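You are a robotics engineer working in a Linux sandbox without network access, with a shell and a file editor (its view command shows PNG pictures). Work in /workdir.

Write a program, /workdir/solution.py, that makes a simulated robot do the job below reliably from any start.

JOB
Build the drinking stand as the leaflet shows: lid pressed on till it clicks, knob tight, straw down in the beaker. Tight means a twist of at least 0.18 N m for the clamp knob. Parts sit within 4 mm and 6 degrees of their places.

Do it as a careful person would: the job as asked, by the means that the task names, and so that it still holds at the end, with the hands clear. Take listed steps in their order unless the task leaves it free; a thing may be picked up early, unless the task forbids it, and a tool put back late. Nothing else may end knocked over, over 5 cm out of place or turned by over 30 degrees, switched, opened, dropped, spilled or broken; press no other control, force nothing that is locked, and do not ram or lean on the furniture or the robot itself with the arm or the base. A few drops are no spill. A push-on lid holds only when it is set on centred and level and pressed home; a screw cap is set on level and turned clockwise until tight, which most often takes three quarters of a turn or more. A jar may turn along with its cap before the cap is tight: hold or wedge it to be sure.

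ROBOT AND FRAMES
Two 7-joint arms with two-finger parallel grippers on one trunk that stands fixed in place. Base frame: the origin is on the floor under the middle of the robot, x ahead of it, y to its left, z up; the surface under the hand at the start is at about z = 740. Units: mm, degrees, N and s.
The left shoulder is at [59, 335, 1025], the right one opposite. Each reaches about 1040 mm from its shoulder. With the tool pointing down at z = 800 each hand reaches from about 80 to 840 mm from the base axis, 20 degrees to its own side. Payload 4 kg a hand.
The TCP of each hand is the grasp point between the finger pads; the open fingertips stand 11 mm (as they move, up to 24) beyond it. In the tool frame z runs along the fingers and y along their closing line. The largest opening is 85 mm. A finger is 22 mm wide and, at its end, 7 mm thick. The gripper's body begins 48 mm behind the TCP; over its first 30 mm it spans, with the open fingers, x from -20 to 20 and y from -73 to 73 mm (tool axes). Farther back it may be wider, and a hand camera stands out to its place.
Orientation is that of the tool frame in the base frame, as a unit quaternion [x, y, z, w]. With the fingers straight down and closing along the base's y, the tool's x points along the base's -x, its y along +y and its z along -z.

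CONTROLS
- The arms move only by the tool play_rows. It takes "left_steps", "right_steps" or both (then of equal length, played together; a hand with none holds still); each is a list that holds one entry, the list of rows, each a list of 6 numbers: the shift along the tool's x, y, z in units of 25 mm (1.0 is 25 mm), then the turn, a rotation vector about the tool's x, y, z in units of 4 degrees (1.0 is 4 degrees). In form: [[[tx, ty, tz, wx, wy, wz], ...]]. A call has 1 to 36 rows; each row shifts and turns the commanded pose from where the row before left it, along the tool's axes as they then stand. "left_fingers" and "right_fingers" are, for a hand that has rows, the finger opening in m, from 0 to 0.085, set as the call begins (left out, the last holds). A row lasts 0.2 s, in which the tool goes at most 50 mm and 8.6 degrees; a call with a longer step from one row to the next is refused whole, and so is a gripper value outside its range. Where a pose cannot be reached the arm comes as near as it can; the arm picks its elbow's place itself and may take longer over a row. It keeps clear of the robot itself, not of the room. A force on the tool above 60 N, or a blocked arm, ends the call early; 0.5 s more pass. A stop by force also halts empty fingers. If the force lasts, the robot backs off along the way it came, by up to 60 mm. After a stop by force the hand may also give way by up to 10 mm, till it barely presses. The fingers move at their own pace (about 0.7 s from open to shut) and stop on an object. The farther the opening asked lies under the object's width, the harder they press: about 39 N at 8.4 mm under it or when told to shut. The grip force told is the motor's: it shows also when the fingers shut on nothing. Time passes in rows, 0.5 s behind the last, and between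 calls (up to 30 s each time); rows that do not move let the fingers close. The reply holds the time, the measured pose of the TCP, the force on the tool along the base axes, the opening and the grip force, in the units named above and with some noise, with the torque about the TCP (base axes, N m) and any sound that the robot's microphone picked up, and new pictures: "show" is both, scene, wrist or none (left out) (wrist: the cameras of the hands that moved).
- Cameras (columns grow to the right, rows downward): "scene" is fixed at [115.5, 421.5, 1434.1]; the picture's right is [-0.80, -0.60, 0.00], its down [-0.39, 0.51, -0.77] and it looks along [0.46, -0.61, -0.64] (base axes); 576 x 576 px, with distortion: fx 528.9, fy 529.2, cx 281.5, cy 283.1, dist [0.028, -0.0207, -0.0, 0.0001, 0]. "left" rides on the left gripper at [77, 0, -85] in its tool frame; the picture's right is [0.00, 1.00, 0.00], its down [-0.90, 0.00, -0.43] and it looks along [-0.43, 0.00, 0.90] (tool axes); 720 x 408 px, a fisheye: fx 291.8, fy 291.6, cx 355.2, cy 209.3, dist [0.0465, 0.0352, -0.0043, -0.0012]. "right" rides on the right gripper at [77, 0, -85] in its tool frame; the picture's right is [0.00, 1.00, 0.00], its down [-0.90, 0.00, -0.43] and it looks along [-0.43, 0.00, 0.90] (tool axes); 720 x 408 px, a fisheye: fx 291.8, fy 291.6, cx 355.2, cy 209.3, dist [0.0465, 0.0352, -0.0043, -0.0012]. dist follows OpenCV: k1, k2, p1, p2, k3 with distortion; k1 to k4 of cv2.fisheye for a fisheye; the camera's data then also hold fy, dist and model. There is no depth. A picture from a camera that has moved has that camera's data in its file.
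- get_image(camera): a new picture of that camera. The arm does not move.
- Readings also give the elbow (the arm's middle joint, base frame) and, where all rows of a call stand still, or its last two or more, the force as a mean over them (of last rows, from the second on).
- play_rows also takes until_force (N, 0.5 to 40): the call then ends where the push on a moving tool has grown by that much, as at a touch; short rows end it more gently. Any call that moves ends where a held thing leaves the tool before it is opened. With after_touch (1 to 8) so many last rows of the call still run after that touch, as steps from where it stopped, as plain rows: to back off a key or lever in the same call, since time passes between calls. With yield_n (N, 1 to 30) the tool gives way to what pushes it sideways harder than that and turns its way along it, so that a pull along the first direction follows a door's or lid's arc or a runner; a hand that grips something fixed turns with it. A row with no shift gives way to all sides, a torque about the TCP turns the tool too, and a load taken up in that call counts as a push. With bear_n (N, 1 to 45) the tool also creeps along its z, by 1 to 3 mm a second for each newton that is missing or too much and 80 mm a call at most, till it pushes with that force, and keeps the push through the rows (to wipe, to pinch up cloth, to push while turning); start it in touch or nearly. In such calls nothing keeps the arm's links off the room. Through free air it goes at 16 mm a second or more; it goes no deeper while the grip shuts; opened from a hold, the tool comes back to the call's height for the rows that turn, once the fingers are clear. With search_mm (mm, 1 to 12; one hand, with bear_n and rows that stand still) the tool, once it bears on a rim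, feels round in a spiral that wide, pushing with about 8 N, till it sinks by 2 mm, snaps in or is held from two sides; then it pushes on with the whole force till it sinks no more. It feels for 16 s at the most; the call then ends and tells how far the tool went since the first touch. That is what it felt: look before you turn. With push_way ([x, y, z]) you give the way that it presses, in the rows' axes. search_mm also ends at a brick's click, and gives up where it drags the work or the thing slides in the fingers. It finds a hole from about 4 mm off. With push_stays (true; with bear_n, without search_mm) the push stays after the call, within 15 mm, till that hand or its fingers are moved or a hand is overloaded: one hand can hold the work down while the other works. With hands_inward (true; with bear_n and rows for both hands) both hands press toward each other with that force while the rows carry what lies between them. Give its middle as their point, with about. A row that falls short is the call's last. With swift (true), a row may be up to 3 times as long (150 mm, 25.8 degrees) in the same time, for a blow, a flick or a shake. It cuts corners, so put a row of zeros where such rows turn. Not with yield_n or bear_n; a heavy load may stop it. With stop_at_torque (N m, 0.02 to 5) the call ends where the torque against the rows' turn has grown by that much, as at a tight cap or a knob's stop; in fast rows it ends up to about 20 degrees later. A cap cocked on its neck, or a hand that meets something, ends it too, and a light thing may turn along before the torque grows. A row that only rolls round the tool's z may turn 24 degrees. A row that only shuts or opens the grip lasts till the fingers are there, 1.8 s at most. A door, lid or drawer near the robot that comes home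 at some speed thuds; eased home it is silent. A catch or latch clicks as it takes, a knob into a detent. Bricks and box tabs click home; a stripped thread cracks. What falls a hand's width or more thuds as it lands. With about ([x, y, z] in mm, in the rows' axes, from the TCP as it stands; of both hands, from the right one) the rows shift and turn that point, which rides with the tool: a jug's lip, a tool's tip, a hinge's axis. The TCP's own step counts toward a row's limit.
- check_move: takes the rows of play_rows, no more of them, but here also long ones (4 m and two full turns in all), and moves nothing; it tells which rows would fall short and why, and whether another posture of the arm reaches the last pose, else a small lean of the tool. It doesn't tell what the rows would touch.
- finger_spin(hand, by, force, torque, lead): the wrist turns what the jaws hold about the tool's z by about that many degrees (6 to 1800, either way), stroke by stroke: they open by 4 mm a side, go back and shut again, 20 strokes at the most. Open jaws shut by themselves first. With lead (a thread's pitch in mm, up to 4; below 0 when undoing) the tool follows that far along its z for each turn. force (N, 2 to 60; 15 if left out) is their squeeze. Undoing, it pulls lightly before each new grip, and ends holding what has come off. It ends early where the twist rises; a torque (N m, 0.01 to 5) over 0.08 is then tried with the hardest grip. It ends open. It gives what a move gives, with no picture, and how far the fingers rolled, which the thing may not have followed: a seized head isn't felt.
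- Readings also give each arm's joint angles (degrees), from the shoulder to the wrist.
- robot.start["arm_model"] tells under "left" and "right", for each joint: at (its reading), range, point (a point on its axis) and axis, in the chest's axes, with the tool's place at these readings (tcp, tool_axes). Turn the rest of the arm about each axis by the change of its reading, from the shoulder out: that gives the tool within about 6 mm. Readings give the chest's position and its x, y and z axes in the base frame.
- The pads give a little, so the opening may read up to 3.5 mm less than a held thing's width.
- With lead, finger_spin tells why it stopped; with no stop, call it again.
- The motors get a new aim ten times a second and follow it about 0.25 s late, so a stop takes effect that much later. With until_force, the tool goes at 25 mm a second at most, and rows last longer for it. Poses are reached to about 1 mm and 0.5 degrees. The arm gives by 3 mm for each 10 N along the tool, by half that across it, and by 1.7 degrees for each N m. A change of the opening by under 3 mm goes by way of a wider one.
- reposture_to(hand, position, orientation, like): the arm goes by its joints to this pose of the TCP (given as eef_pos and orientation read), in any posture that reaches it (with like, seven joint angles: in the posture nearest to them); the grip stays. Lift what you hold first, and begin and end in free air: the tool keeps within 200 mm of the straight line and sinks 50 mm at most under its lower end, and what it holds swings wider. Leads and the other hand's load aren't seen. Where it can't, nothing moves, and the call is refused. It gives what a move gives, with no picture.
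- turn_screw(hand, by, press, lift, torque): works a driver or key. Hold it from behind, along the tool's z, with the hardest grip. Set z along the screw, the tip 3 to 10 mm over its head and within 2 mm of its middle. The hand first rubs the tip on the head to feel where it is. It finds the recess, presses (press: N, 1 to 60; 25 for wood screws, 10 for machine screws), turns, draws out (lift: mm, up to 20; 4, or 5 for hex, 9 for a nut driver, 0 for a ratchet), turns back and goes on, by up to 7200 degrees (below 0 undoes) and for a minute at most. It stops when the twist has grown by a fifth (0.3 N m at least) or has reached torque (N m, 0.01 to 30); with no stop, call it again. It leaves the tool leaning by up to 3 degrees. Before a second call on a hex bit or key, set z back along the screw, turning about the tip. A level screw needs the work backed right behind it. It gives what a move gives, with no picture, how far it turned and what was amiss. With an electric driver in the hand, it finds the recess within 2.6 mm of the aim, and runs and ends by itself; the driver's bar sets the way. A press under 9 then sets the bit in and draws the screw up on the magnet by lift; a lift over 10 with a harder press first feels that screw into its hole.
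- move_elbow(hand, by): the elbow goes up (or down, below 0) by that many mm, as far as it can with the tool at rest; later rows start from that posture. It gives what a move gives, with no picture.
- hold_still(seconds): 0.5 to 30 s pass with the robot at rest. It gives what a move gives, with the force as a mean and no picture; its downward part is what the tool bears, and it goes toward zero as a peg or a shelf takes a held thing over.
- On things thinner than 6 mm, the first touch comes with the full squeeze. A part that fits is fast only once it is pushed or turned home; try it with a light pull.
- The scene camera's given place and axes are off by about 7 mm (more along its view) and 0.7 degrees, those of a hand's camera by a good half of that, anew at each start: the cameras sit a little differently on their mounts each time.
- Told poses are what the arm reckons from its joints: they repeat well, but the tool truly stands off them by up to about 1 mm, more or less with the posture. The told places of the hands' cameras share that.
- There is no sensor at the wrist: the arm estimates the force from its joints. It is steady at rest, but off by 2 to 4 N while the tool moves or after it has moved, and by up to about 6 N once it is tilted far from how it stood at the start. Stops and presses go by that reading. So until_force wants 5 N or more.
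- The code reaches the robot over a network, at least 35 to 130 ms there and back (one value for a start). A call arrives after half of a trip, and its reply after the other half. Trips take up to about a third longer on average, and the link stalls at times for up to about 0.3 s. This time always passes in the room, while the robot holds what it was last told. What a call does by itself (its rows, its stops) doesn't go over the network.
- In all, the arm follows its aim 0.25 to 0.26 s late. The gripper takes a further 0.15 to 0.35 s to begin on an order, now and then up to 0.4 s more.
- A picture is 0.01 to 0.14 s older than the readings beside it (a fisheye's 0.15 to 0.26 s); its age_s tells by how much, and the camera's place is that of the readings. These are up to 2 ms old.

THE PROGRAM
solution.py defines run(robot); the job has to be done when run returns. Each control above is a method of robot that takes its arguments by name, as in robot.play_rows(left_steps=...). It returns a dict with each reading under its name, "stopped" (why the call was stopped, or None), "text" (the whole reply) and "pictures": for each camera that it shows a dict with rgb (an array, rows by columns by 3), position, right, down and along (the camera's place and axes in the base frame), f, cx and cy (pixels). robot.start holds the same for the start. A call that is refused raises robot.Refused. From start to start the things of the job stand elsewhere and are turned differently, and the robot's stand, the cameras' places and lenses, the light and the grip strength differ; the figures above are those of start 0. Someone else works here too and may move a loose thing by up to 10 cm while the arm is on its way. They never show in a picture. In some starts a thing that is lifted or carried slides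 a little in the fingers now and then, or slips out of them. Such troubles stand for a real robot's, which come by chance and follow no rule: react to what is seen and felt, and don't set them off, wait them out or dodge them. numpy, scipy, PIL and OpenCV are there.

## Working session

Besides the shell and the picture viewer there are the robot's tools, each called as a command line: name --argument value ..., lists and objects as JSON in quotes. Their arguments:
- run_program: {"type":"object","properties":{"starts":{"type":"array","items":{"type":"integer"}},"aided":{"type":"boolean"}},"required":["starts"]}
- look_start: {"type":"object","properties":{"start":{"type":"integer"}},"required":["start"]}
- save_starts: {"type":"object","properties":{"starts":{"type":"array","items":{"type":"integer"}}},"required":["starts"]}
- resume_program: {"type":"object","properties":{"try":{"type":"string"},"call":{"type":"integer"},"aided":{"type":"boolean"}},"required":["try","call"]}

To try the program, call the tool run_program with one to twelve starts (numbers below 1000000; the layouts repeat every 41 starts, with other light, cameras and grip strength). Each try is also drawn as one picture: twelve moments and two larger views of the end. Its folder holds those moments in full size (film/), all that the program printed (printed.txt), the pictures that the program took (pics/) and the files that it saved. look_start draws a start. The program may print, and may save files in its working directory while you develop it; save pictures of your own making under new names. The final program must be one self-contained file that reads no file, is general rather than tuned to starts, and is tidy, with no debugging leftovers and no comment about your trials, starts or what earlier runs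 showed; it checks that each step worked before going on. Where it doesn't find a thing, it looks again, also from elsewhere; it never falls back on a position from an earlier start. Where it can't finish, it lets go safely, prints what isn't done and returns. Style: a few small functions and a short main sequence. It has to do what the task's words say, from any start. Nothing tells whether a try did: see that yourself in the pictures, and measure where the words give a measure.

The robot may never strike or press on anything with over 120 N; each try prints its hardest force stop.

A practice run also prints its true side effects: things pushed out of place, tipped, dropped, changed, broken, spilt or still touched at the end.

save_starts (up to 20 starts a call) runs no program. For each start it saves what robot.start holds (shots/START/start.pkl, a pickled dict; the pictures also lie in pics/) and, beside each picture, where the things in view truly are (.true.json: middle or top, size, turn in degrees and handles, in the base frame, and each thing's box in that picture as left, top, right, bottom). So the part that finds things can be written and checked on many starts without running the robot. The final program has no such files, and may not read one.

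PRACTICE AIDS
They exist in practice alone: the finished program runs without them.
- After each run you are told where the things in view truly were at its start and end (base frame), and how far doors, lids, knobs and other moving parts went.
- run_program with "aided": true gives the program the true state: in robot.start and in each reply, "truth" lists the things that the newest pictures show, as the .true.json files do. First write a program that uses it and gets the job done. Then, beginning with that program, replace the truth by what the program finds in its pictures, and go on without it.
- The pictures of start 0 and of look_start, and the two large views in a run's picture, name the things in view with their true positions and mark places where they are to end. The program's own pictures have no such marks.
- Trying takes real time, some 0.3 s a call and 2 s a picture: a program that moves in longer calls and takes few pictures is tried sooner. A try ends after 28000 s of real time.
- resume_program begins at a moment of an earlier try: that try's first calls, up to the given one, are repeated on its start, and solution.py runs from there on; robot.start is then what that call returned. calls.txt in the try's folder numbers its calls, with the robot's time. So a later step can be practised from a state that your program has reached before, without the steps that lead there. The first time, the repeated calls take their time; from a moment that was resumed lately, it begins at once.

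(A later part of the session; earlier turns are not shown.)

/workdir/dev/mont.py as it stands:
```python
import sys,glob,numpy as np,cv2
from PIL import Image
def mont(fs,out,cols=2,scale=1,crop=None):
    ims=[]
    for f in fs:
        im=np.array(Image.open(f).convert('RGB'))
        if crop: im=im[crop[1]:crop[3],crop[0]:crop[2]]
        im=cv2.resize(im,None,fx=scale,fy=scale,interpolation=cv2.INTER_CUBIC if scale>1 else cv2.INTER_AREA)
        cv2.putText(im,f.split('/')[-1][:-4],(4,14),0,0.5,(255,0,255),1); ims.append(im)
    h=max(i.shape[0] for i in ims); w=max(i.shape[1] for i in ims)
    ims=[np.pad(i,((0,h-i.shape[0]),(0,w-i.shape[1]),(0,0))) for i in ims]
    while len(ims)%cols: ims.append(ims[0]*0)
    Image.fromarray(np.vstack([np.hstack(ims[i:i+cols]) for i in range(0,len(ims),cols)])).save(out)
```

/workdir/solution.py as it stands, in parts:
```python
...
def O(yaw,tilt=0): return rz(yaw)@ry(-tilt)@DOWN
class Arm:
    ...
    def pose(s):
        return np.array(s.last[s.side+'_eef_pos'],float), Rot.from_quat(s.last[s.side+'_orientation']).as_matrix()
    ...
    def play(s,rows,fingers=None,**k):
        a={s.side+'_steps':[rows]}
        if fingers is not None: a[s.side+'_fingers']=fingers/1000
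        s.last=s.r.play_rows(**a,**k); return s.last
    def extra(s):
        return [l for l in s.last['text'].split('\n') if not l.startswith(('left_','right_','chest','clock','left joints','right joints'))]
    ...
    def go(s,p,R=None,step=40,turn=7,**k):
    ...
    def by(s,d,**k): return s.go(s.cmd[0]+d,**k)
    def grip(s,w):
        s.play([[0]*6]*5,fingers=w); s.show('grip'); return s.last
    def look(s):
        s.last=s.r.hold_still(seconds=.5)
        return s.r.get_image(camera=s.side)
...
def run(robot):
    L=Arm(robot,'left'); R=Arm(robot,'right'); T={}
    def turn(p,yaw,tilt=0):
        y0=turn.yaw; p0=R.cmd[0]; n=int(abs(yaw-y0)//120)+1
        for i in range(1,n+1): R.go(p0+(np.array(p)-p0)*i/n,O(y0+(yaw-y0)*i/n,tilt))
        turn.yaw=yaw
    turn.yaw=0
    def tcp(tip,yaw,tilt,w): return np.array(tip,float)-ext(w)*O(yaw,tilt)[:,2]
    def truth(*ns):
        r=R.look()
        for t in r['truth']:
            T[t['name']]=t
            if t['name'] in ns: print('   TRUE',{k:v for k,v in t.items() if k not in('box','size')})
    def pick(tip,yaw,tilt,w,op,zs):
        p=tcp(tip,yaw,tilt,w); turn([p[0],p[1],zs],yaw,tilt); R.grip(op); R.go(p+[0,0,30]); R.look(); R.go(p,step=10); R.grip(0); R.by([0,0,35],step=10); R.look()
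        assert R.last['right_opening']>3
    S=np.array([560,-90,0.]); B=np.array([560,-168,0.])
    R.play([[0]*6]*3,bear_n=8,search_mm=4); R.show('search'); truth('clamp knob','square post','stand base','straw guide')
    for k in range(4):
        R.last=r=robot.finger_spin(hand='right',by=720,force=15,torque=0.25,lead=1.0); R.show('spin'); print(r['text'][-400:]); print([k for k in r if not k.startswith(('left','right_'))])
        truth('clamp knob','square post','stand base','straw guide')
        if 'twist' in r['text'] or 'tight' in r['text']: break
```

```bash
cd /workdir; grep -v "^right_\|^chest\|^\[" runs/011_start0/printed.txt | cut -c1-260; tail -16 runs/011_start0/calls.txt; python -c "
import sys,glob; sys.path.insert(0,'dev')
from mont import mont
fs=sorted(glob.glob('runs/011_start0/pics/*right.png'))
print(len(fs),fs)
mont(fs[1:],'/tmp/a.png',cols=3,scale=1,crop=(100,0,620,408))
"
```

```text
right search [561.  -88.7 963.9] err [ 0.5  0.3 -0.1] [ 0.2 -0.2  0.1] F [-0.3, -1.6, 8.0] M [0.23, 0.18, 0.18] op 34.0 39.6  ['the right tool went since the first touch: [0.4, 0.1, 0.0]']
   TRUE {'name': 'square post', 'centre': [560.0, -90.0, 840.0], 'yaw': -89.0, 'tilt': 0, 'foot_top_z': [753.0, 926.0]}
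   TRUE {'name': 'straw guide', 'centre': [561.0, -128.0, 907.0], 'yaw': -89.0, 'tilt': 3, 'foot_top_z': [896.0, 917.0]}
   TRUE {'name': 'clamp knob', 'centre': [563.0, -89.0, 938.0], 'yaw': -178.0, 'tilt': 0, 'foot_top_z': [926.0, 951.0]}
   TRUE {'name': 'stand base', 'centre': [560.0, -140.0, 759.0], 'yaw': -90.0, 'tilt': 0, 'foot_top_z': [740.0, 778.0]}
right spin [561.1 -89.9 959. ] err [ 0.6 -0.9 -5. ] [  -0.7   -0.4 -180. ] F [1.4, -0.3, -1.1] M [0.03, 0.21, 0.19] op 50.4 0.1  ['fingers rolled: 720.0', 'strokes: 5']
-0.002, 0.0]
fingers rolled: 720.0
strokes: 5
   TRUE {'name': 'square post', 'centre': [560.0, -90.0, 839.0], 'yaw': -92.0, 'tilt': 0, 'foot_top_z': [753.0, 926.0]}
   TRUE {'name': 'straw guide', 'centre': [558.0, -128.0, 907.0], 'yaw': -92.0, 'tilt': 3, 'foot_top_z': [896.0, 917.0]}
   TRUE {'name': 'clamp knob', 'centre': [560.0, -90.0, 933.0], 'yaw': -177.0, 'tilt': 0, 'foot_top_z': [920.0, 945.0]}
   TRUE {'name': 'stand base', 'centre': [560.0, -140.0, 759.0], 'yaw': -90.0, 'tilt': 0, 'foot_top_z': [740.0, 778.0]}
right spin [559.9 -89.  957.6] err [-0.6  0.  -6.4] [  1.4   0.4 179.8] F [1.1, 0.8, -0.5] M [0.01, 0.12, 0.17] op 50.4 0.1  ['fingers rolled: 720.0', 'strokes: 6']
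, -0.006, 0.0]
fingers rolled: 720.0
strokes: 6
   TRUE {'name': 'square post', 'centre': [560.0, -90.0, 839.0], 'yaw': -91.0, 'tilt': 0, 'foot_top_z': [753.0, 926.0]}
   TRUE {'name': 'straw guide', 'centre': [559.0, -128.0, 907.0], 'yaw': -91.0, 'tilt': 3, 'foot_top_z': [896.0, 917.0]}
   TRUE {'name': 'clamp knob', 'centre': [560.0, -90.0, 931.0], 'yaw': -176.0, 'tilt': 0, 'foot_top_z': [918.0, 943.0]}
   TRUE {'name': 'stand base', 'centre': [560.0, -140.0, 759.0], 'yaw': -90.0, 'tilt': 0, 'foot_top_z': [740.0, 778.0]}
right spin [560.2 -90.9 956.1] err [-0.3 -1.9 -7.9] [  2.   -0.5 179.1] F [-0.1, 0.0, -0.6] M [0.06, 0.14, 0.21] op 49.1 0.0  ['fingers rolled: 720.0', 'strokes: 6']
009, -0.005]
fingers rolled: 720.0
strokes: 6
   TRUE {'name': 'square post', 'centre': [560.0, -90.0, 839.0], 'yaw': -92.0, 'tilt': 0, 'foot_top_z': [753.0, 926.0]}
   TRUE {'name': 'straw guide', 'centre': [559.0, -128.0, 908.0], 'yaw': -92.0, 'tilt': 0, 'foot_top_z': [899.0, 916.0]}
   TRUE {'name': 'clamp knob', 'centre': [560.0, -90.0, 929.0], 'yaw': -175.0, 'tilt': 0, 'foot_top_z': [916.0, 941.0]}
   TRUE {'name': 'stand base', 'centre': [560.0, -140.0, 759.0], 'yaw': -90.0, 'tilt': 0, 'foot_top_z': [740.0, 778.0]}
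right spin [560.9 -92.3 955.9] err [ 0.4 -3.3 -8.1] [  1.7  -0.9 111.2] F [1.6, -0.3, -0.3] M [0.2, 0.25, 0.21] op 50.0 0.0 the twist at the wrist rose to the torque asked for ['fingers rolled: 97.0', 'strokes: 3', 'stopped: the twist at the wrist rose to the 
force: [1.43, -0.31, -0.37]
fingers rolled: 97.0
strokes: 3
stopped: the twist at the wrist rose to the torque asked for
   TRUE {'name': 'square post', 'centre': [560.0, -90.0, 839.0], 'yaw': -90.0, 'tilt': 0, 'foot_top_z': [753.0, 926.0]}
   TRUE {'name': 'straw guide', 'centre': [560.0, -127.0, 908.0], 'yaw': -90.0, 'tilt': 0, 'foot_top_z': [900.0, 916.0]}
   TRUE {'name': 'clamp knob', 'centre': [560.0, -90.0, 928.0], 'yaw': 57.0, 'tilt': 0, 'foot_top_z': [916.0, 941.0]}
   TRUE {'name': 'stand base', 'centre': [560.0, -140.0, 759.0], 'yaw': -90.0, 'tilt': 0, 'foot_top_z': [740.0, 778.0]}
185 281.1 s get_image
186 298.3 s play_rows
187 299.4 s hold_still
188 299.4 s get_image
189 350.2 s finger_spin
190 351.2 s hold_still
191 351.3 s get_image
192 412.2 s finger_spin
193 413.3 s hold_still
194 413.3 s get_image
195 475.4 s finger_spin
196 476.5 s hold_still
197 476.5 s get_image
198 493.2 s finger_spin
199 494.2 s hold_still
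200 494.3 s get_image
6 ['runs/011_start0/pics/222_right.png', 'runs/011_start0/pics/226_right.png', 'runs/011_start0/pics/230_right.png', 'runs/011_start0/pics/234_right.png', 'runs/011_start0/pics/238_right.png', 'runs/011_start0/pics/241_right.png']
```

View /tmp/a.png

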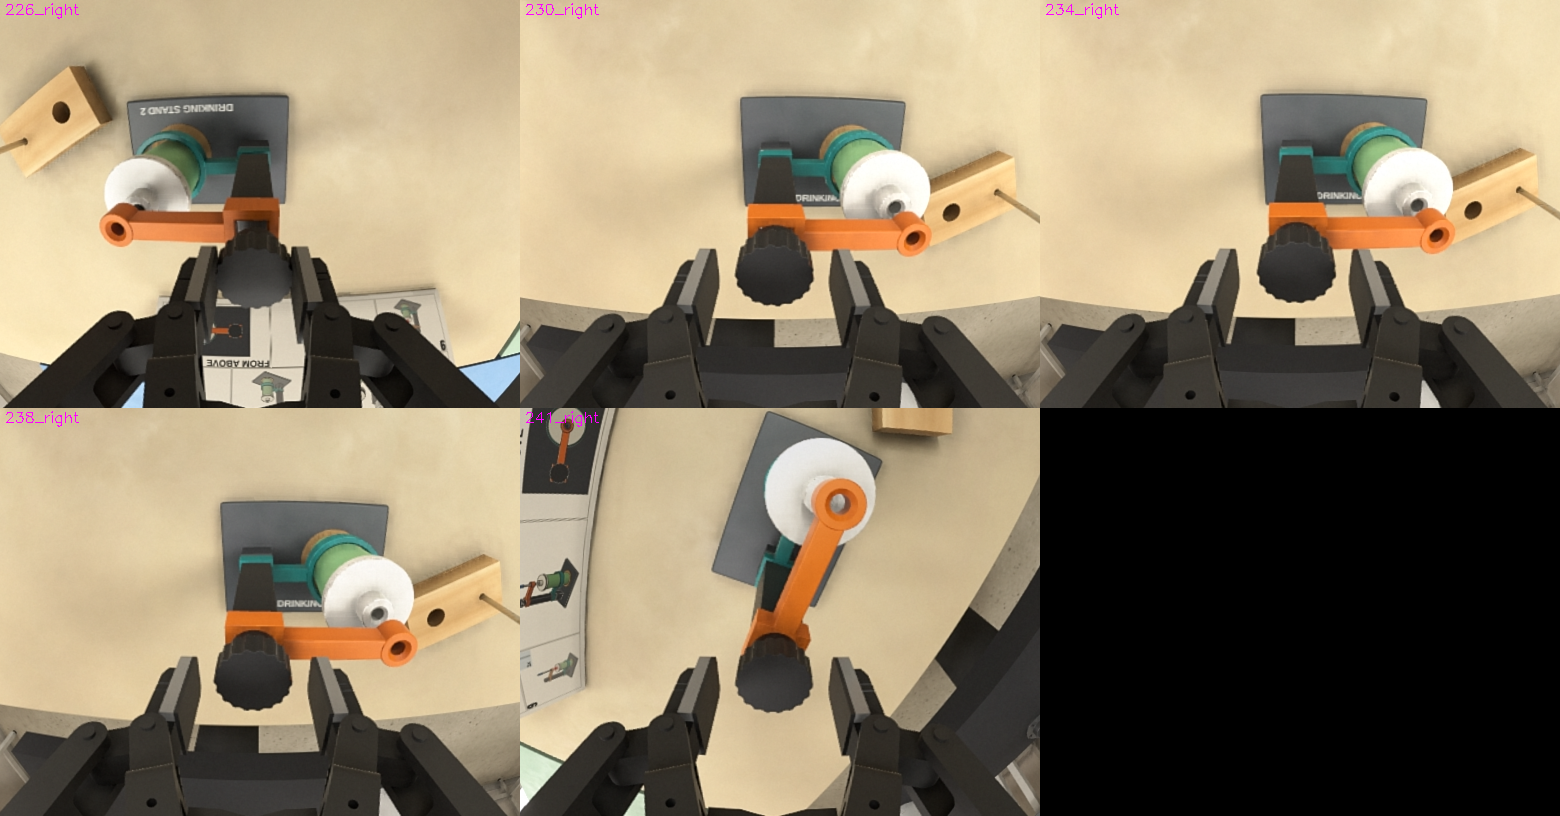

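```bash
cd /workdir; python - <<'EOF'
s=open('solution.py').read()
i=s.index("    R.play([[0]*6]*3,bear_n=8,search_mm=4)")
s=s[:i]+'''    R.cmd=R.pose()
    def yaws():
        r=R.look(); return {t['name'][:10]:(t['yaw'],t['centre']) for t in r['truth'] if t['name'] in('clamp knob','square post','stand base')}
    R.by([0,0,25]); print(yaws()); R.go([560,-90,1000]); R.go([560,-90,1000],O(-150)); R.go([560,-90,1000],O(-60)); R.go([560,-90,952]); R.go([560,-90,952])
    def mz():
        v=[robot.hold_still(seconds=.5)['right_ft_torque'][2] for _ in range(4)]; return np.round(v,2),round(np.mean(v),3)
    print(mz()); R.grip(0); print(mz())
    for k in range(14):
        R.play([[0,0,0,0,0,1.]]); print(k,mz(),yaws(), R.extra())
'''
open('solution.py','w').write(s)
EOF
```

```text
(no output)
```

resume_program --try "011_start0" --call 200 --aided true

```text
start 0: the program ran to its end; ended at 601 s after 115 calls; force stops 0; side effects: ds knob is still touched; picture: runs/012_start0/film.png
truly, at the start (base frame, mm): square post middle [503.0, -294.0, 831.0], turned -66.0 degrees; beaker ring middle [421.0, 22.0, 748.0], turned 82.0 degrees; spacer tube middle [593.0, 42.0, 790.0], turned -64.0 degrees; slim beaker middle [595.0, 109.0, 796.0], turned 5.0 degrees; straw guide middle [693.0, -42.0, 748.0], turned 100.0 degrees; steel straw middle [530.0, -356.0, 857.0], turned -66.0 degrees; beaker lid middle [525.0, 200.0, 752.0], turned 89.0 degrees; clamp knob middle [411.0, -212.0, 752.0], turned -178.0 degrees; parts block middle [515.0, -321.0, 755.0], turned -66.0 degrees; stand base middle [560.0, -140.0, 759.0], turned -90.0 degrees
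truly, at the end (base frame, mm): square post middle [560.0, -91.0, 840.0], turned -94.0 degrees; beaker ring middle [559.0, -140.0, 792.0], turned -92.0 degrees; spacer tube middle [560.0, -90.0, 850.0], turned -93.0 degrees; slim beaker middle [559.0, -169.0, 808.0], turned 0.0 degrees; straw guide middle [557.0, -127.0, 908.0], turned -95.0 degrees; steel straw middle [530.0, -356.0, 857.0], turned -66.0 degrees; beaker lid middle [559.0, -169.0, 870.0], turned 84.0 degrees; clamp knob middle [560.0, -91.0, 928.0], turned 22.0 degrees; stand base middle [559.0, -140.0, 759.0], turned -91.0 degrees; parts block middle [515.0, -321.0, 755.0], turned -66.0 degrees; leaflet middle [861.0, -18.0, 873.0], turned -89.0 degrees; tomato pizza slice middle [470.0, 720.0, 763.0], turned -87.0 degrees
e pos': (-92.0, [560.0, -90.0, 840.0]), 'clamp knob': (49.0, [560.0, -90.0, 928.0]), 'stand base': (-90.0, [560.0, -140.0, 759.0])} []
2 (array([0.59, 0.49, 0.45, 0.41]), np.float64(0.485)) {'square pos': (-92.0, [560.0, -90.0, 840.0]), 'clamp knob': (46.0, [560.0, -90.0, 928.0]), 'stand base': (-90.0, [560.0, -140.0, 759.0])} []
3 (array([0.5 , 0.42, 0.37, 0.37]), np.float64(0.415)) {'square pos': (-92.0, [560.0, -90.0, 840.0]), 'clamp knob': (45.0, [560.0, -90.0, 928.0]), 'stand base': (-90.0, [560.0, -140.0, 759.0])} []
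4 (array([0.59, 0.43, 0.38, 0.37]), np.float64(0.442)) {'square pos': (-93.0, [560.0, -90.0, 839.0]), 'clamp knob': (43.0, [560.0, -90.0, 928.0]), 'stand base': (-90.0, [560.0, -140.0, 759.0])} []
5 (array([0.7 , 0.61, 0.56, 0.52]), np.float64(0.598)) {'square pos': (-93.0, [560.0, -90.0, 840.0]), 'clamp knob': (40.0, [560.0, -90.0, 928.0]), 'stand base': (-90.0, [560.0, -140.0, 759.0])} []
6 (array([0.62, 0.52, 0.48, 0.42]), np.float64(0.51)) {'square pos': (-93.0, [560.0, -90.0, 840.0]), 'clamp knob': (37.0, [560.0, -90.0, 928.0]), 'stand base': (-90.0, [560.0, -140.0, 759.0])} []
7 (array([0.8 , 0.69, 0.57, 0.58]), np.float64(0.66)) {'square pos': (-93.0, [560.0, -90.0, 840.0]), 'clamp knob': (34.0, [560.0, -90.0, 928.0]), 'stand base': (-90.0, [560.0, -140.0, 759.0])} []
8 (array([0.75, 0.63, 0.57, 0.57]), np.float64(0.63)) {'square pos': (-93.0, [560.0, -90.0, 840.0]), 'clamp knob': (31.0, [560.0, -90.0, 928.0]), 'stand base': (-90.0, [560.0, -140.0, 759.0])} []
9 (array([0.92, 0.85, 0.8 , 0.76]), np.float64(0.832)) {'square pos': (-93.0, [560.0, -90.0, 840.0]), 'clamp knob': (28.0, [560.0, -90.0, 928.0]), 'stand base': (-90.0, [560.0, -140.0, 759.0])} []
10 (array([1.15, 1.03, 0.93, 0.84]), np.float64(0.987)) {'square pos': (-93.0, [560.0, -90.0, 840.0]), 'clamp knob': (25.0, [560.0, -91.0, 928.0]), 'stand base': (-91.0, [560.0, -140.0, 759.0])} []
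11 (array([0.68, 0.6 , 0.58, 0.53]), np.float64(0.597)) {'square pos': (-94.0, [560.0, -90.0, 840.0]), 'clamp knob': (24.0, [560.0, -90.0, 928.0]), 'stand base': (-91.0, [559.0, -140.0, 759.0])} []
12 (array([0.84, 0.66, 0.63, 0.57]), np.float64(0.675)) {'square pos': (-94.0, [560.0, -91.0, 840.0]), 'clamp knob': (23.0, [560.0, -91.0, 928.0]), 'stand base': (-91.0, [559.0, -140.0, 759.0])} []
13 (array([0.69, 0.67, 0.67, 0.58]), np.float64(0.652)) {'square pos': (-94.0, [560.0, -91.0, 840.0]), 'clamp knob': (22.0, [560.0, -91.0, 928.0]), 'stand base': (-91.0, [559.0, -140.0, 759.0])} []
```

```bash
cd /workdir; head -14 runs/012_start0/printed.txt | cut -c1-260
```

```text
right go [560.4 -92.3 981.5] err [-0.4 -0.2  0.2] [ 0.1 -0.1 -0. ] F [1.8, -0.4, -0.7] M [0.23, 0.25, 0.3] op 50.0 0.1  
{'square pos': (-90.0, [560.0, -90.0, 839.0]), 'clamp knob': (57.0, [560.0, -90.0, 928.0]), 'stand base': (-90.0, [560.0, -140.0, 759.0])}
right go [ 559.   -89.9 1000.2] err [-1.   0.1  0.2] [ 0.1 -0.1 -0. ] F [1.8, 0.1, -1.7] M [0.02, 0.38, 0.17] op 50.0 0.0  
right go [ 559.6  -90.3 1000.2] err [-0.4 -0.3  0.2] [0.1 0.1 0.1] F [1.1, 0.5, -0.9] M [0.01, 0.19, 0.08] op 50.0 0.1  
right go [559.5 -89.9 999.8] err [-0.5  0.1 -0.2] [-0.3  0.  -0.2] F [-0.2, -0.4, 0.0] M [0.09, -0.01, 0.2] op 50.0 0.1  
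right go [559.8 -90.  952.4] err [-0.2  0.   0.4] [-0.3 -0.1 -0.3] F [2.1, -0.2, 1.1] M [0.02, 0.29, 0.08] op 50.4 0.0  
right go [559.5 -90.1 951.9] err [-0.5 -0.1 -0.1] [-0.3  0.  -0.3] F [1.6, -1.3, -0.9] M [0.24, 0.22, 0.15] op 50.0 0.0  
(array([0.17, 0.14, 0.17, 0.19]), np.float64(0.168))
right grip [559.6 -90.1 952. ] err [-0.4 -0.1  0. ] [-0.3  0.  -0.3] F [1.6, -0.9, -1.5] M [0.19, 0.34, 0.2] op 34.0 38.7  
(array([0.21, 0.17, 0.16, 0.16]), np.float64(0.175))
0 (array([0.52, 0.43, 0.39, 0.41]), np.float64(0.437)) {'square pos': (-92.0, [560.0, -90.0, 840.0]), 'clamp knob': (53.0, [560.0, -90.0, 928.0]), 'stand base': (-90.0, [560.0, -140.0, 759.0])} []
1 (array([0.6 , 0.57, 0.54, 0.48]), np.float64(0.548)) {'square pos': (-92.0, [560.0, -90.0, 840.0]), 'clamp knob': (49.0, [560.0, -90.0, 928.0]), 'stand base': (-90.0, [560.0, -140.0, 759.0])} []
2 (array([0.59, 0.49, 0.45, 0.41]), np.float64(0.485)) {'square pos': (-92.0, [560.0, -90.0, 840.0]), 'clamp knob': (46.0, [560.0, -90.0, 928.0]), 'stand base': (-90.0, [560.0, -140.0, 759.0])} []
3 (array([0.5 , 0.42, 0.37, 0.37]), np.float64(0.415)) {'square pos': (-92.0, [560.0, -90.0, 840.0]), 'clamp knob': (45.0, [560.0, -90.0, 928.0]), 'stand base': (-90.0, [560.0, -140.0, 759.0])} []
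```

```bash
cd /workdir; python - <<'EOF'
s=open('solution.py').read()
i=s.index("    R.cmd=R.pose()\n    def yaws")
s=s[:i]+'''    R.cmd=R.pose(); print(robot.start.get('arm_model'))
    R.by([0,0,50]); R.go([560,-90,1040],O(-150)); R.go([540,-200,1060],O(-60)); R.go([480,-350,1060],O(0)); turn.yaw=0
    truth('steel straw','parts block'); t=T['steel straw']
    d=np.array([np.cos(np.radians(-66)),np.sin(np.radians(-66)),0]); 
    g=np.array(t['centre'])+[0,0,85]+d*85*.035
    p=tcp(g,0,30,11); z=O(0,30)[:,2]; R.grip(34); R.go(p-z*70,O(0,30)); R.look(); R.go(p,step=10); truth('steel straw'); R.grip(0); truth('steel straw'); R.by([0,0,40],step=10); truth('steel straw')
    R.by([0,0,150]); truth('steel straw')
    p=tcp([560,-168,916+10+198],0,30,11); R.go(p); truth('steel straw','straw guide','beaker lid')
    t=T['steel straw']
    R.by([0,0,-60],step=3,until_force=6); truth('steel straw','straw guide','beaker lid')
    R.by([0,0,-130],step=5,until_force=6); truth('steel straw','straw guide','beaker lid')
    R.grip(34); R.go(R.cmd[0]-z*70); truth('steel straw','straw guide','beaker lid')
'''
open('solution.py','w').write(s)
import pickle
d=pickle.load(open('shots/0/start.pkl','rb'))
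for h in ('left','right'):
    print(h,d['arm_model'][h])
EOF
```

```text
left {'at': [-16.18, 35.87, -63.27, 75.87, 31.63, 86.77, 135.78], 'range': [[-175.0, 175.0], [-126.0, 126.0], [-175.0, 175.0], [2.0, 145.0], [-175.0, 175.0], [-117.0, 117.0], [-175.0, 175.0]], 'point': [[60.0, 330.0, -128.4], [58.5, 335.2, 0.0], [175.1, 375.6, 170.5], [289.9, 406.0, 344.3], [435.9, 257.4, 335.6], [511.9, 183.8, 329.5], [511.6, 183.9, 162.0]], 'axis': [[0.0, 0.0, -1.0], [-0.2787, 0.9604, 0.0], [0.5628, 0.1633, 0.8103], [0.5697, 0.6336, -0.5234], [0.7182, -0.6935, -0.0577], [0.6946, 0.7194, 0.0002], [-0.0008, 0.0011, -1.0]], 'slides': [False, False, False, False, False, False, False], 'tcp': [511.5, 184.0, 20.0], 'tool_axes': [[-1.0, -0.0039, 0.0008], [-0.0039, 1.0, 0.0011], [-0.0008, 0.0011, -1.0]]}
right {'at': [-38.54, 33.12, -65.52, 86.23, 30.38, 80.05, 151.34], 'range': [[-175.0, 175.0], [-126.0, 126.0], [-175.0, 175.0], [2.0, 145.0], [-175.0, 175.0], [-117.0, 117.0], [-175.0, 175.0]], 'point': [[60.0, -330.0, -128.4], [56.7, -334.2, 0.0], [142.6, -410.8, 176.2], [230.4, -477.3, 355.6], [408.4, -373.8, 323.1], [500.0, -323.6, 305.0], [500.2, -323.5, 137.5]], 'axis': [[0.0, 0.0, 1.0], [0.623, 0.7822, 0.0], [-0.4274, 0.3404, -0.8375], [-0.3381, 0.799, 0.4973], [-0.8647, -0.4723, 0.1709], [-0.4795, 0.8776, -0.0011], [-0.0022, 0.0, 1.0]], 'slides': [False, False, False, False, False, False, False], 'tcp': [500.6, -323.5, -4.5], 'tool_axes': [[-1.0, 0.0001, -0.0022], [0.0001, 1.0, 0.0], [0.0022, 0.0, -1.0]]}
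```

resume_program --try "011_start0" --call 200 --aided true

```text
start 0: the program ran to its end; ended at 542 s after 35 calls; force stops 0; side effects: none; picture: runs/013_start0/film.png
truly, at the start (base frame, mm): square post middle [503.0, -294.0, 831.0], turned -66.0 degrees; beaker ring middle [421.0, 22.0, 748.0], turned 82.0 degrees; spacer tube middle [593.0, 42.0, 790.0], turned -64.0 degrees; slim beaker middle [595.0, 109.0, 796.0], turned 5.0 degrees; straw guide middle [693.0, -42.0, 748.0], turned 100.0 degrees; steel straw middle [530.0, -356.0, 857.0], turned -66.0 degrees; beaker lid middle [525.0, 200.0, 752.0], turned 89.0 degrees; clamp knob middle [411.0, -212.0, 752.0], turned -178.0 degrees; parts block middle [515.0, -321.0, 755.0], turned -66.0 degrees; stand base middle [560.0, -140.0, 759.0], turned -90.0 degrees
truly, at the end (base frame, mm): square post middle [560.0, -90.0, 839.0], turned -91.0 degrees; beaker ring middle [561.0, -139.0, 792.0], turned -89.0 degrees; spacer tube middle [560.0, -90.0, 850.0], turned -89.0 degrees; slim beaker middle [560.0, -169.0, 808.0], turned 2.0 degrees; straw guide middle [560.0, -127.0, 908.0], turned -91.0 degrees; steel straw middle [559.0, -169.0, 869.0], turned -65.0 degrees; beaker lid middle [560.0, -169.0, 870.0], turned 86.0 degrees; clamp knob middle [560.0, -90.0, 928.0], turned 56.0 degrees; stand base middle [560.0, -140.0, 759.0], turned -90.0 degrees; parts block middle [515.0, -322.0, 755.0], turned -66.0 degrees; leaflet middle [861.0, -18.0, 873.0], turned -89.0 degrees; tomato pizza slice middle [470.0, 720.0, 763.0], turned -87.0 degrees
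 'steel straw', 'centre': [529.0, -358.0, 1047.0], 'yaw': -66.0, 'tilt': 1, 'foot_top_z': [934.0, 1159.0]}
right go [ 547.2 -167.3 1143.9] err [-0.4  0.7 -1.5] [-0.1 -0.1 -0.3] F [1.1, -0.2, -0.6] M [0.05, 0.16, 0.18] op 10.8 38.3  
   TRUE {'name': 'straw guide', 'centre': [560.0, -127.0, 908.0], 'yaw': -90.0, 'tilt': 0, 'foot_top_z': [900.0, 916.0]}
   TRUE {'name': 'steel straw', 'centre': [559.0, -167.0, 1038.0], 'yaw': -66.0, 'tilt': 0, 'foot_top_z': [926.0, 1151.0]}
   TRUE {'name': 'beaker lid', 'centre': [561.0, -168.0, 870.0], 'yaw': 86.0, 'tilt': 0, 'foot_top_z': [857.0, 882.0]}
right go [ 547.4 -168.4 1084. ] err [-0.2 -0.4 -1.4] [-0.1 -0.2 -0.3] F [0.8, 0.0, 0.8] M [-0.15, 0.15, 0.14] op 10.8 38.6  
   TRUE {'name': 'straw guide', 'centre': [560.0, -127.0, 908.0], 'yaw': -91.0, 'tilt': 0, 'foot_top_z': [900.0, 916.0]}
   TRUE {'name': 'steel straw', 'centre': [559.0, -168.0, 978.0], 'yaw': -65.0, 'tilt': 0, 'foot_top_z': [866.0, 1091.0]}
   TRUE {'name': 'beaker lid', 'centre': [560.0, -168.0, 870.0], 'yaw': 86.0, 'tilt': 1, 'foot_top_z': [857.0, 883.0]}
right go [ 547.2 -168.5  974.2] err [-0.4 -0.5 18.8] [-0.1 -0.1 -0.3] F [1.7, -0.2, 1.5] M [0.05, 0.13, 0.17] op 10.8 38.4 stopped in row 24 (right hand): the force on the tool changed by as much as was asked; the commanded pose now lies on the row's line, as far along as the tool got ["stopped in row 24 (right hand): the force on the tool changed by as much as was asked; the commanded pose now lies on the row's line, as far along as the tool got"]
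   TRUE {'name': 'straw guide', 'centre': [560.0, -127.0, 908.0], 'yaw': -91.0, 'tilt': 0, 'foot_top_z': [900.0, 916.0]}
   TRUE {'name': 'steel straw', 'centre': [558.0, -169.0, 869.0], 'yaw': -65.0, 'tilt': 0, 'foot_top_z': [756.0, 981.0]}
   TRUE {'name': 'beaker lid', 'centre': [559.0, -169.0, 870.0], 'yaw': 86.0, 'tilt': 0, 'foot_top_z': [857.0, 882.0]}
right grip [ 547.3 -168.5  974.2] err [0.1 0.  0. ] [0. 0. 0.] F [1.4, -1.0, 0.5] M [0.08, 0.3, 0.22] op 33.7 0.1  
right go [ 512.1 -169.2 1034.7] err [-0.1 -0.7 -0.1] [ 0.  -0.  -0.1] F [1.9, -0.4, -0.9] M [-0.08, 0.29, 0.07] op 33.7 0.1  
   TRUE {'name': 'straw guide', 'centre': [560.0, -127.0, 908.0], 'yaw': -91.0, 'tilt': 0, 'foot_top_z': [900.0, 916.0]}
   TRUE {'name': 'steel straw', 'centre': [559.0, -169.0, 869.0], 'yaw': -65.0, 'tilt': 0, 'foot_top_z': [756.0, 981.0]}
   TRUE {'name': 'beaker lid', 'centre': [560.0, -169.0, 870.0], 'yaw': 86.0, 'tilt': 0, 'foot_top_z': [857.0, 882.0]}
```

```bash
cd /workdir; tail -n +2 runs/013_start0/printed.txt | head -20 | cut -c1-220; python -c "
import sys,glob; sys.path.insert(0,'dev')
from mont import mont
fs=sorted(glob.glob('runs/013_start0/pics/*right.png'))
print(len(fs),fs)
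mont(fs[2:],'/tmp/a.png',cols=3,scale=1.3,crop=(130,0,590,408))
"
```

```text
right go [ 560.5  -92.5 1006.3] err [-0.3 -0.3  0. ] [ 0.1 -0.1 -0. ] F [0.3, 0.0, -1.1] M [0.17, 0.11, 0.2] op 50.0 0.0  
right go [ 559.1  -89.4 1039.2] err [-0.9  0.6 -0.8] [-0.   0.1 -0.1] F [1.0, -0.8, -2.0] M [0.14, 0.14, 0.2] op 50.0 0.1  
right go [ 538.8 -199.8 1059. ] err [-1.2  0.2 -1. ] [-0.3 -0.2 -0.1] F [0.3, -0.3, -0.8] M [0.12, 0.15, 0.18] op 50.0 0.0  
right go [ 478.5 -349.  1059.3] err [-1.5  1.  -0.7] [0.  0.  0.2] F [0.2, 0.0, -0.2] M [0.13, 0.1, 0.11] op 50.0 0.0  
   TRUE {'name': 'steel straw', 'centre': [530.0, -356.0, 857.0], 'yaw': -66.0, 'tilt': 2, 'foot_top_z': [744.0, 969.0]}
   TRUE {'name': 'parts block', 'centre': [515.0, -321.0, 755.0], 'yaw': -66.0, 'tilt': 0, 'foot_top_z': [740.0, 770.0]}
right grip [ 478.7 -349.2 1059.2] err [-1.3  0.8 -0.8] [-0.1  0.   0. ] F [1.0, -0.5, -2.0] M [0.2, 0.12, 0.1] op 34.0 0.1  
right go [ 483.  -358.5 1022.7] err [-0.8  0.2 -1.4] [ 0.1 -0.2 -0.2] F [1.7, -0.5, 1.1] M [-0.04, 0.43, 0.17] op 34.0 0.2  
right go [ 518.2 -359.1  962.3] err [-0.6 -0.4 -1.1] [ 0.1 -0.1 -0.2] F [1.5, -0.8, 1.1] M [-0.02, 0.38, 0.11] op 34.0 0.0  
   TRUE {'name': 'steel straw', 'centre': [530.0, -356.0, 857.0], 'yaw': -66.0, 'tilt': 2, 'foot_top_z': [744.0, 969.0]}
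right grip [ 518.3 -358.6  962.2] err [-0.5  0.1 -1.2] [ 0.3 -0.1 -0.3] F [1.3, 0.7, 2.2] M [0.15, 0.45, 0.14] op 11.2 38.7  
   TRUE {'name': 'steel straw', 'centre': [530.0, -356.0, 857.0], 'yaw': -66.0, 'tilt': 2, 'foot_top_z': [744.0, 969.0]}
right go [ 518.  -358.6 1002.9] err [-0.8  0.1 -0.5] [-0.1 -0.1 -0.3] F [2.1, -1.0, -0.7] M [0.1, 0.39, 0.18] op 10.8 38.3  
   TRUE {'name': 'steel straw', 'centre': [529.0, -358.0, 897.0], 'yaw': -66.0, 'tilt': 1, 'foot_top_z': [784.0, 1009.0]}
right go [ 517.8 -358.4 1152.9] err [-1.   0.3 -0.5] [-0.1 -0.1 -0.3] F [1.3, 0.5, -0.7] M [-0.25, 0.26, 0.04] op 10.8 38.5  
   TRUE {'name': 'steel straw', 'centre': [529.0, -358.0, 1047.0], 'yaw': -66.0, 'tilt': 1, 'foot_top_z': [934.0, 1159.0]}
right go [ 547.2 -167.3 1143.9] err [-0.4  0.7 -1.5] [-0.1 -0.1 -0.3] F [1.1, -0.2, -0.6] M [0.05, 0.16, 0.18] op 10.8 38.3  
   TRUE {'name': 'straw guide', 'centre': [560.0, -127.0, 908.0], 'yaw': -90.0, 'tilt': 0, 'foot_top_z': [900.0, 916.0]}
   TRUE {'name': 'steel straw', 'centre': [559.0, -167.0, 1038.0], 'yaw': -66.0, 'tilt': 0, 'foot_top_z': [926.0, 1151.0]}
   TRUE {'name': 'beaker lid', 'centre': [561.0, -168.0, 870.0], 'yaw': 86.0, 'tilt': 0, 'foot_top_z': [857.0, 882.0]}
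11 ['runs/013_start0/pics/244_right.png', 'runs/013_start0/pics/250_right.png', 'runs/013_start0/pics/254_right.png', 'runs/013_start0/pics/257_right.png', 'runs/013_start0/pics/260_right.png', 'runs/013_start0/pics/263_right.png', 'runs/013_start0/pics/267_right.png', 'runs/013_start0/pics/270_right.png', 'runs/013_start0/pics/273_right.png', 'runs/013_start0/pics/276_right.png', 'runs/013_start0/pics/280_right.png']
```

View /tmp/a.png

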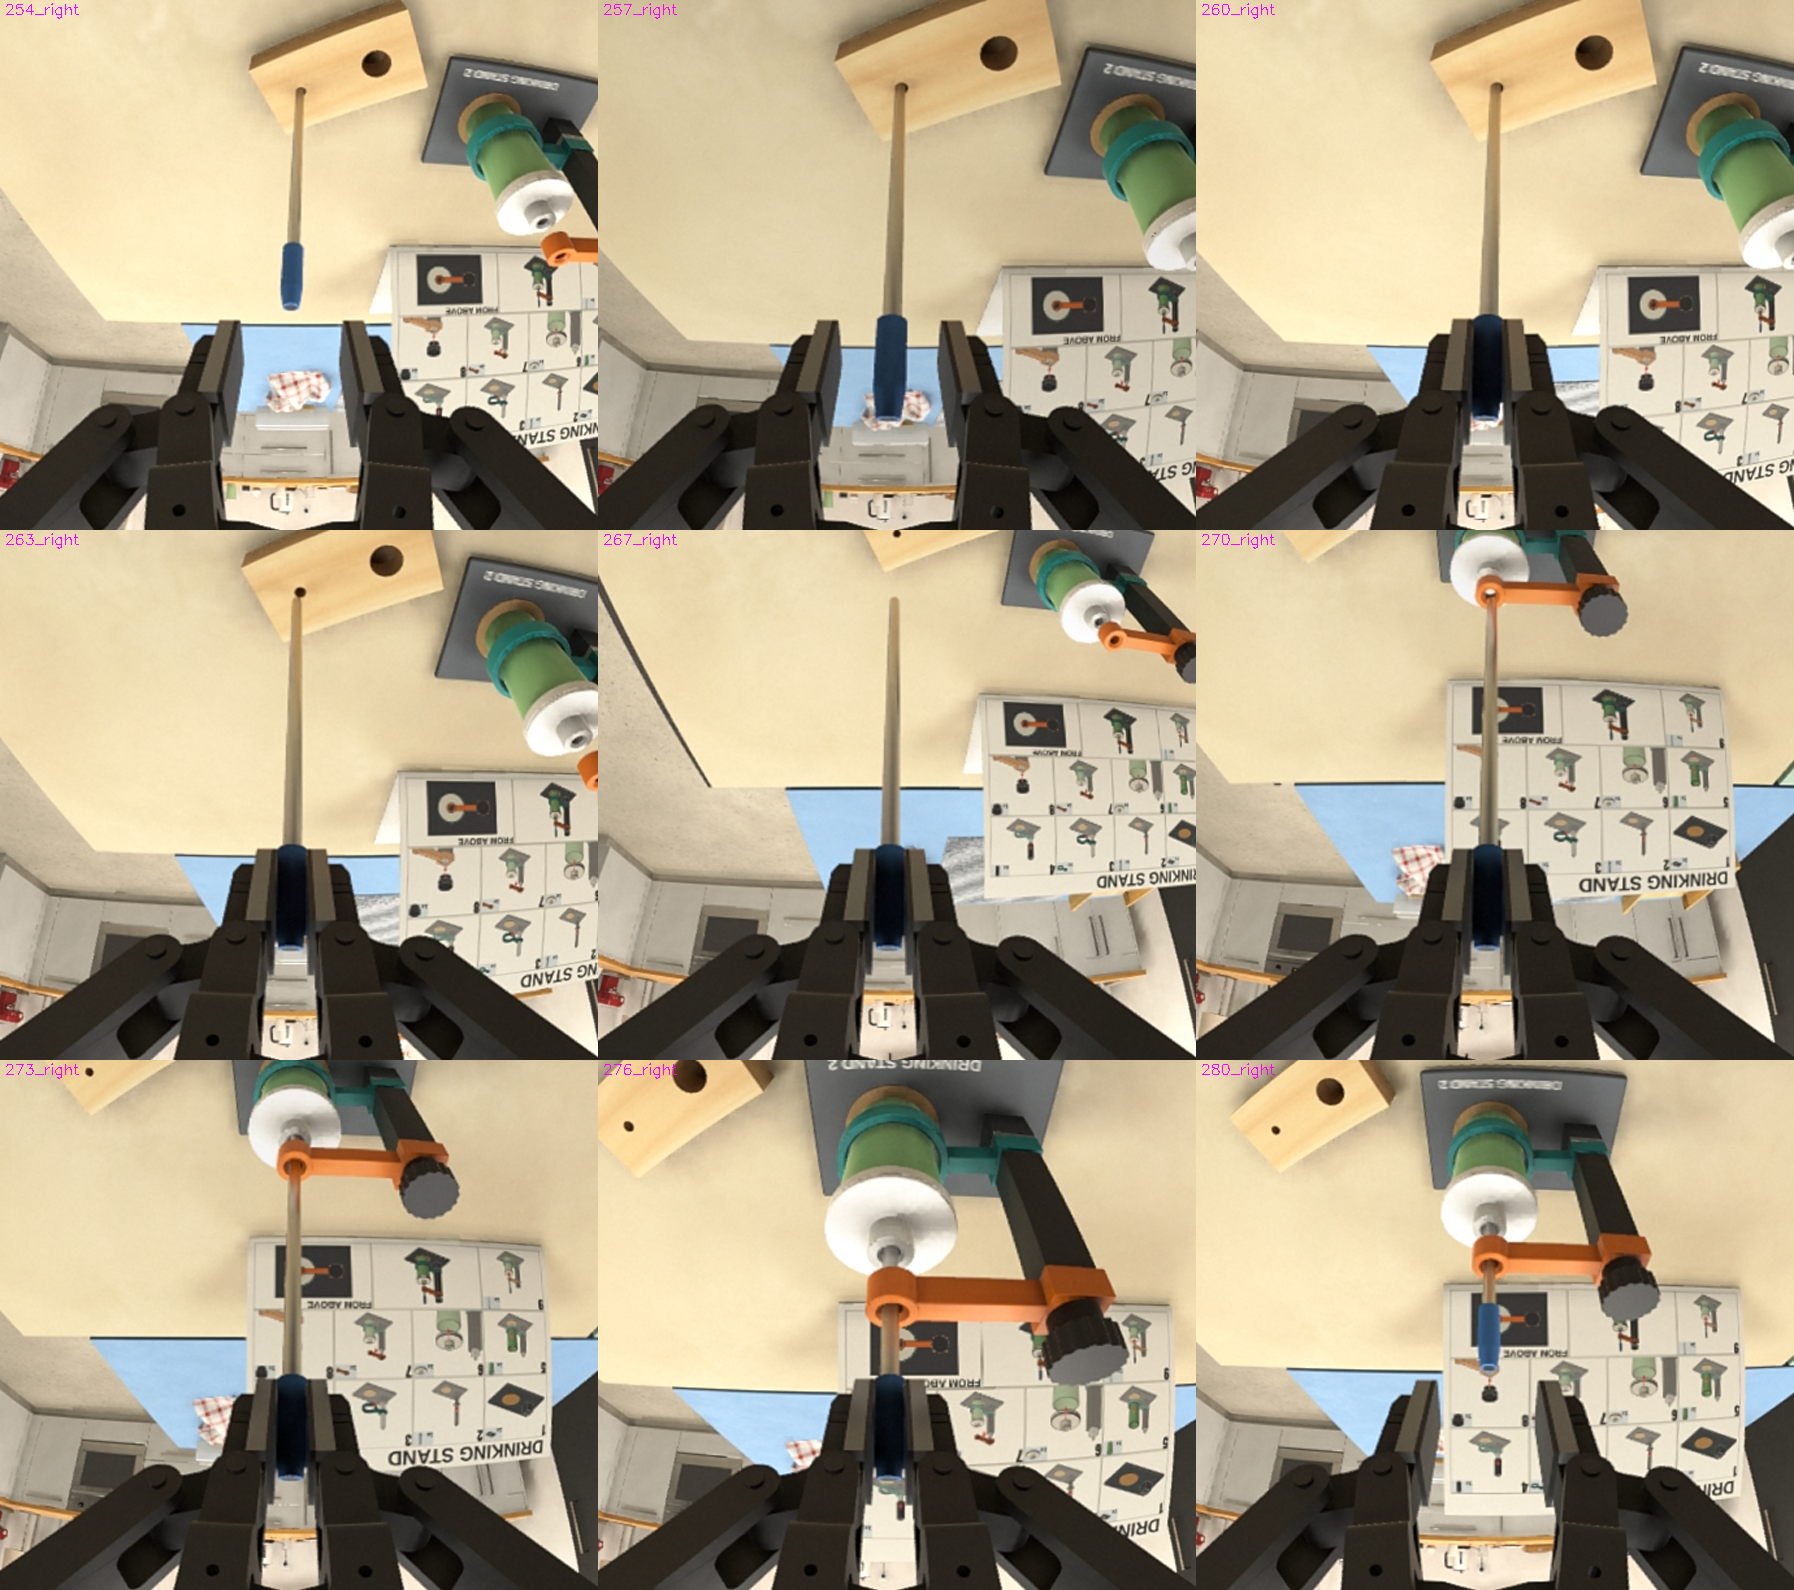

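```bash
cd /workdir; cp solution.py dev/explore_last.py; cat dev/m1.py | head -40; cat shots/3/pics/000_left.true.json | head -c 700; python - <<'EOF'
import pickle,numpy as np
for s in range(20):
    d=pickle.load(open(f'/workdir/shots/{s}/start.pkl','rb'))
    from scipy.spatial.transform import Rotation as R
    o=[]
    for h in('left','right'):
        p=d['pictures'][h]; Rt=R.from_quat(d[h+'_orientation']).as_matrix()
        o+= [np.round(Rt.T@(np.array(p['position'])-d[h+'_eef_pos']),1), np.round(Rt.T@p['along'],3), np.round(d[h+'_orientation'],2)]
    print(s,*o,p['cx'],p['cy'],p['dist'],p['rgb'].shape, np.round(d['arm_model']['right']['point'][1]))
EOF
```

```text
import sys; sys.path.insert(0,'dev')
from geo0 import *
np.set_printoptions(suppress=True,linewidth=200)
fs=sorted(glob.glob('runs/005_start1/pics/*.png'))[3:]
D=[loadpic(f) for f in fs]; print(len(D))
views=D[:18]
def base(p): return [box(0,0,85+p[7],60+p[7],0,10+p[0]),box(-50+p[1],0,14+p[2],14+p[2],10+p[0],38+p[8]),box(-50+p[1],0,8.5+p[3],8.5+p[3],12,38+p[8],True),rnd(28+p[4],0,33+p[5],33+p[5],10.35+p[6],10.7+p[6])]
def build(x,d):
    c=x[:9] if 'left' in d['file'] else x[9:18]
    C=np.linalg.inv(camT(d)@nudge(c))
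    return [(base(x[21:30]),C@pose(510+x[18],-40+x[19],740,-90+x[20]))],c[6:9]
for ks in (.001,2):
  x=solve(views,build,np.zeros(30),np.array([5,5,5,1,1,1,ks,ks,ks]*2+[2,2,2]+[3]*6+[1,1,1]),wins=(12,8,5,3,2,2))
  for a,b in ((0,9),(9,18),(18,21),(21,30)): print(x[a:b].round(2))
  np.save(f'dev/x1_{ks}.npy',x)
  for d in views:
    def b2(y,d):
        L,k=build(x,d); return [(L[0][0],L[0][1]@nudge(y))],k
    print(d['file'][-13:],solve([d],b2,np.zeros(6),np.array([3,3,3,.01,.01,1]),wins=(2,2),verbose=False).round(2))
{"time_s": 0.0, "things": [{"name": "square post", "centre": [518.0, -320.0, 831.0], "size": [28.0, 28.0, 173.0], "yaw": -67.0, "tilt": 0, "foot_top_z": [745.0, 918.0], "box": [31, 186, 110, 246]}, {"name": "beaker ring", "centre": [369.0, 9.0, 748.0], "size": [127.0, 69.0, 16.0], "yaw": -127.0, "tilt": 0, "foot_top_z": [740.0, 756.0], "box": [224, 39, 319, 122]}, {"name": "spacer tube", "centre": [470.0, 57.0, 790.0], "size": [25.0, 25.0, 100.0], "yaw": -108.0, "tilt": 0, "foot_top_z": [740.0, 840.0], "box": [285, 142, 322, 188]}, {"name": "slim beaker", "centre": [331.0, 142.0, 796.0], "size": [58.0, 58.0, 112.0], "yaw": -114.0, "tilt": 0, "foot_top_z": [740.0, 852.0], "box": [348, 8, 412,0 [ 76.5  -0.  -84.9] [-0.43  -0.002  0.903] [-0.  1.  0.  0.] [ 77.   -0.5 -84.1] [-0.431 -0.001  0.902] [0. 1. 0. 0.] 355.2 209.3 [ 0.0465  0.0352 -0.0043 -0.0012] (408, 720, 3) [  57. -334.    0.]
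1 [ 76.9  -0.2 -85.2] [-0.431  0.001  0.902] [0. 1. 0. 0.] [ 76.8  -0.4 -84.4] [-0.43  -0.     0.903] [0. 1. 0. 0.] 355.2 209.3 [ 0.0465  0.0352 -0.0043 -0.0012] (408, 720, 3) [  59. -335.    0.]
2 [ 76.9   0.1 -85.1] [-0.431 -0.     0.902] [0. 1. 0. 0.] [ 76.8  -1.  -84.2] [-0.431  0.001  0.902] [0. 1. 0. 0.] 355.2 209.3 [ 0.0465  0.0352 -0.0043 -0.0012] (408, 720, 3) [  62. -335.    0.]
3 [ 77.   -0.1 -84.6] [-0.43   0.     0.903] [ 0.  1. -0.  0.] [ 77.6  -0.5 -84. ] [-0.43  -0.001  0.903] [0. 1. 0. 0.] 355.2 209.3 [ 0.0465  0.0352 -0.0043 -0.0012] (408, 720, 3) [  56. -334.    0.]
4 [ 76.9   0.2 -84.5] [-0.431  0.     0.902] [0. 1. 0. 0.] [ 77.2  -0.8 -84.3] [-0.431 -0.     0.902] [0. 1. 0. 0.] 355.2 209.3 [ 0.0465  0.0352 -0.0043 -0.0012] (408, 720, 3) [  62. -335.    0.]
5 [ 76.9   0.1 -85.1] [-0.43  -0.     0.903] [0. 1. 0. 0.] [ 76.3  -0.1 -84.3] [-0.429 -0.     0.903] [0. 1. 0. 0.] 355.2 209.3 [ 0.0465  0.0352 -0.0043 -0.0012] (408, 720, 3) [  57. -334.    0.]
6 [ 76.9   0.3 -85.2] [-0.429  0.002  0.903] [0. 1. 0. 0.] [ 76.2  -0.3 -84.2] [-0.428  0.001  0.904] [0. 1. 0. 0.] 355.2 209.3 [ 0.0465  0.0352 -0.0043 -0.0012] (408, 720, 3) [  58. -335.    0.]
7 [ 77.    0.1 -84.7] [-0.43   0.     0.903] [0. 1. 0. 0.] [ 76.5  -0.7 -84. ] [-0.43  -0.     0.903] [-0.  1.  0.  0.] 355.2 209.3 [ 0.0465  0.0352 -0.0043 -0.0012] (408, 720, 3) [  63. -334.    0.]
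8 [ 77.    0.4 -84.9] [-0.429 -0.     0.903] [0. 1. 0. 0.] [ 76.5  -0.2 -84. ] [-0.429  0.001  0.903] [ 0.  1. -0.  0.] 355.2 209.3 [ 0.0465  0.0352 -0.0043 -0.0012] (408, 720, 3) [  57. -335.    0.]
9 [ 76.4  -0.1 -84.8] [-0.431  0.     0.902] [0. 1. 0. 0.] [ 77.5   0.4 -83.9] [-0.431 -0.     0.902] [0. 1. 0. 0.] 355.2 209.3 [ 0.0465  0.0352 -0.0043 -0.0012] (408, 720, 3) [  57. -334.    0.]
10 [ 76.8   0.1 -85. ] [-0.43   0.001  0.903] [0. 1. 0. 0.] [ 76.3  -0.7 -83.7] [-0.429  0.     0.903] [0. 1. 0. 0.] 355.2 209.3 [ 0.0465  0.0352 -0.0043 -0.0012] (408, 720, 3) [  57. -335.    0.]
11 [ 76.9  -0.4 -84.9] [-0.429  0.002  0.903] [0. 1. 0. 0.] [ 76.2   0.1 -84.3] [-0.43   0.001  0.903] [0. 1. 0. 0.] 355.2 209.3 [ 0.0465  0.0352 -0.0043 -0.0012] (408, 720, 3) [  63. -334.    0.]
12 [ 76.7   0.  -84.7] [-0.43  -0.     0.903] [0. 1. 0. 0.] [ 77.6   0.7 -84. ] [-0.429  0.     0.903] [0. 1. 0. 0.] 355.2 209.3 [ 0.0465  0.0352 -0.0043 -0.0012] (408, 720, 3) [  59. -335.    0.]
13 [ 76.8  -0.  -85. ] [-0.432  0.003  0.902] [ 0.  1. -0.  0.] [ 76.    0.1 -84.1] [-0.432  0.001  0.902] [0. 1. 0. 0.] 355.2 209.3 [ 0.0465  0.0352 -0.0043 -0.0012] (408, 720, 3) [  62. -335.    0.]
14 [ 77.1   0.2 -85. ] [-0.43   0.001  0.903] [0. 1. 0. 0.] [ 77.3   0.3 -83.4] [-0.43   0.001  0.903] [ 0.  1. -0.  0.] 355.2 209.3 [ 0.0465  0.0352 -0.0043 -0.0012] (408, 720, 3) [  60. -335.    0.]
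15 [ 76.8   0.3 -84.6] [-0.429 -0.003  0.903] [0. 1. 0. 0.] [ 77.8   0.  -83.8] [-0.43  -0.003  0.903] [ 0.  1.  0. -0.] 355.2 209.3 [ 0.0465  0.0352 -0.0043 -0.0012] (408, 720, 3) [  60. -335.    0.]
16 [ 76.8  -0.1 -85. ] [-0.43   0.001  0.903] [ 0.  1.  0. -0.] [ 77.7  -0.5 -83.9] [-0.431  0.     0.902] [0. 1. 0. 0.] 355.2 209.3 [ 0.0465  0.0352 -0.0043 -0.0012] (408, 720, 3) [  63. -335.    0.]
17 [ 76.8  -0.3 -85. ] [-0.43   0.001  0.903] [0. 1. 0. 0.] [ 77.3   0.4 -84. ] [-0.429  0.     0.903] [0. 1. 0. 0.] 355.2 209.3 [ 0.0465  0.0352 -0.0043 -0.0012] (408, 720, 3) [  61. -335.    0.]
18 [ 77.   -0.2 -85. ] [-0.431 -0.001  0.902] [0. 1. 0. 0.] [ 76.7   0.8 -83.6] [-0.431 -0.001  0.902] [ 0.  1.  0. -0.] 355.2 209.3 [ 0.0465  0.0352 -0.0043 -0.0012] (408, 720, 3) [  60. -335.    0.]
19 [ 76.7   0.3 -85. ] [-0.43   0.001  0.903] [0. 1. 0. 0.] [ 76.5  -0.3 -84.3] [-0.429  0.     0.903] [0. 1. 0. 0.] 355.2 209.3 [ 0.0465  0.0352 -0.0043 -0.0012] (408, 720, 3) [  61. -335.    0.]
```

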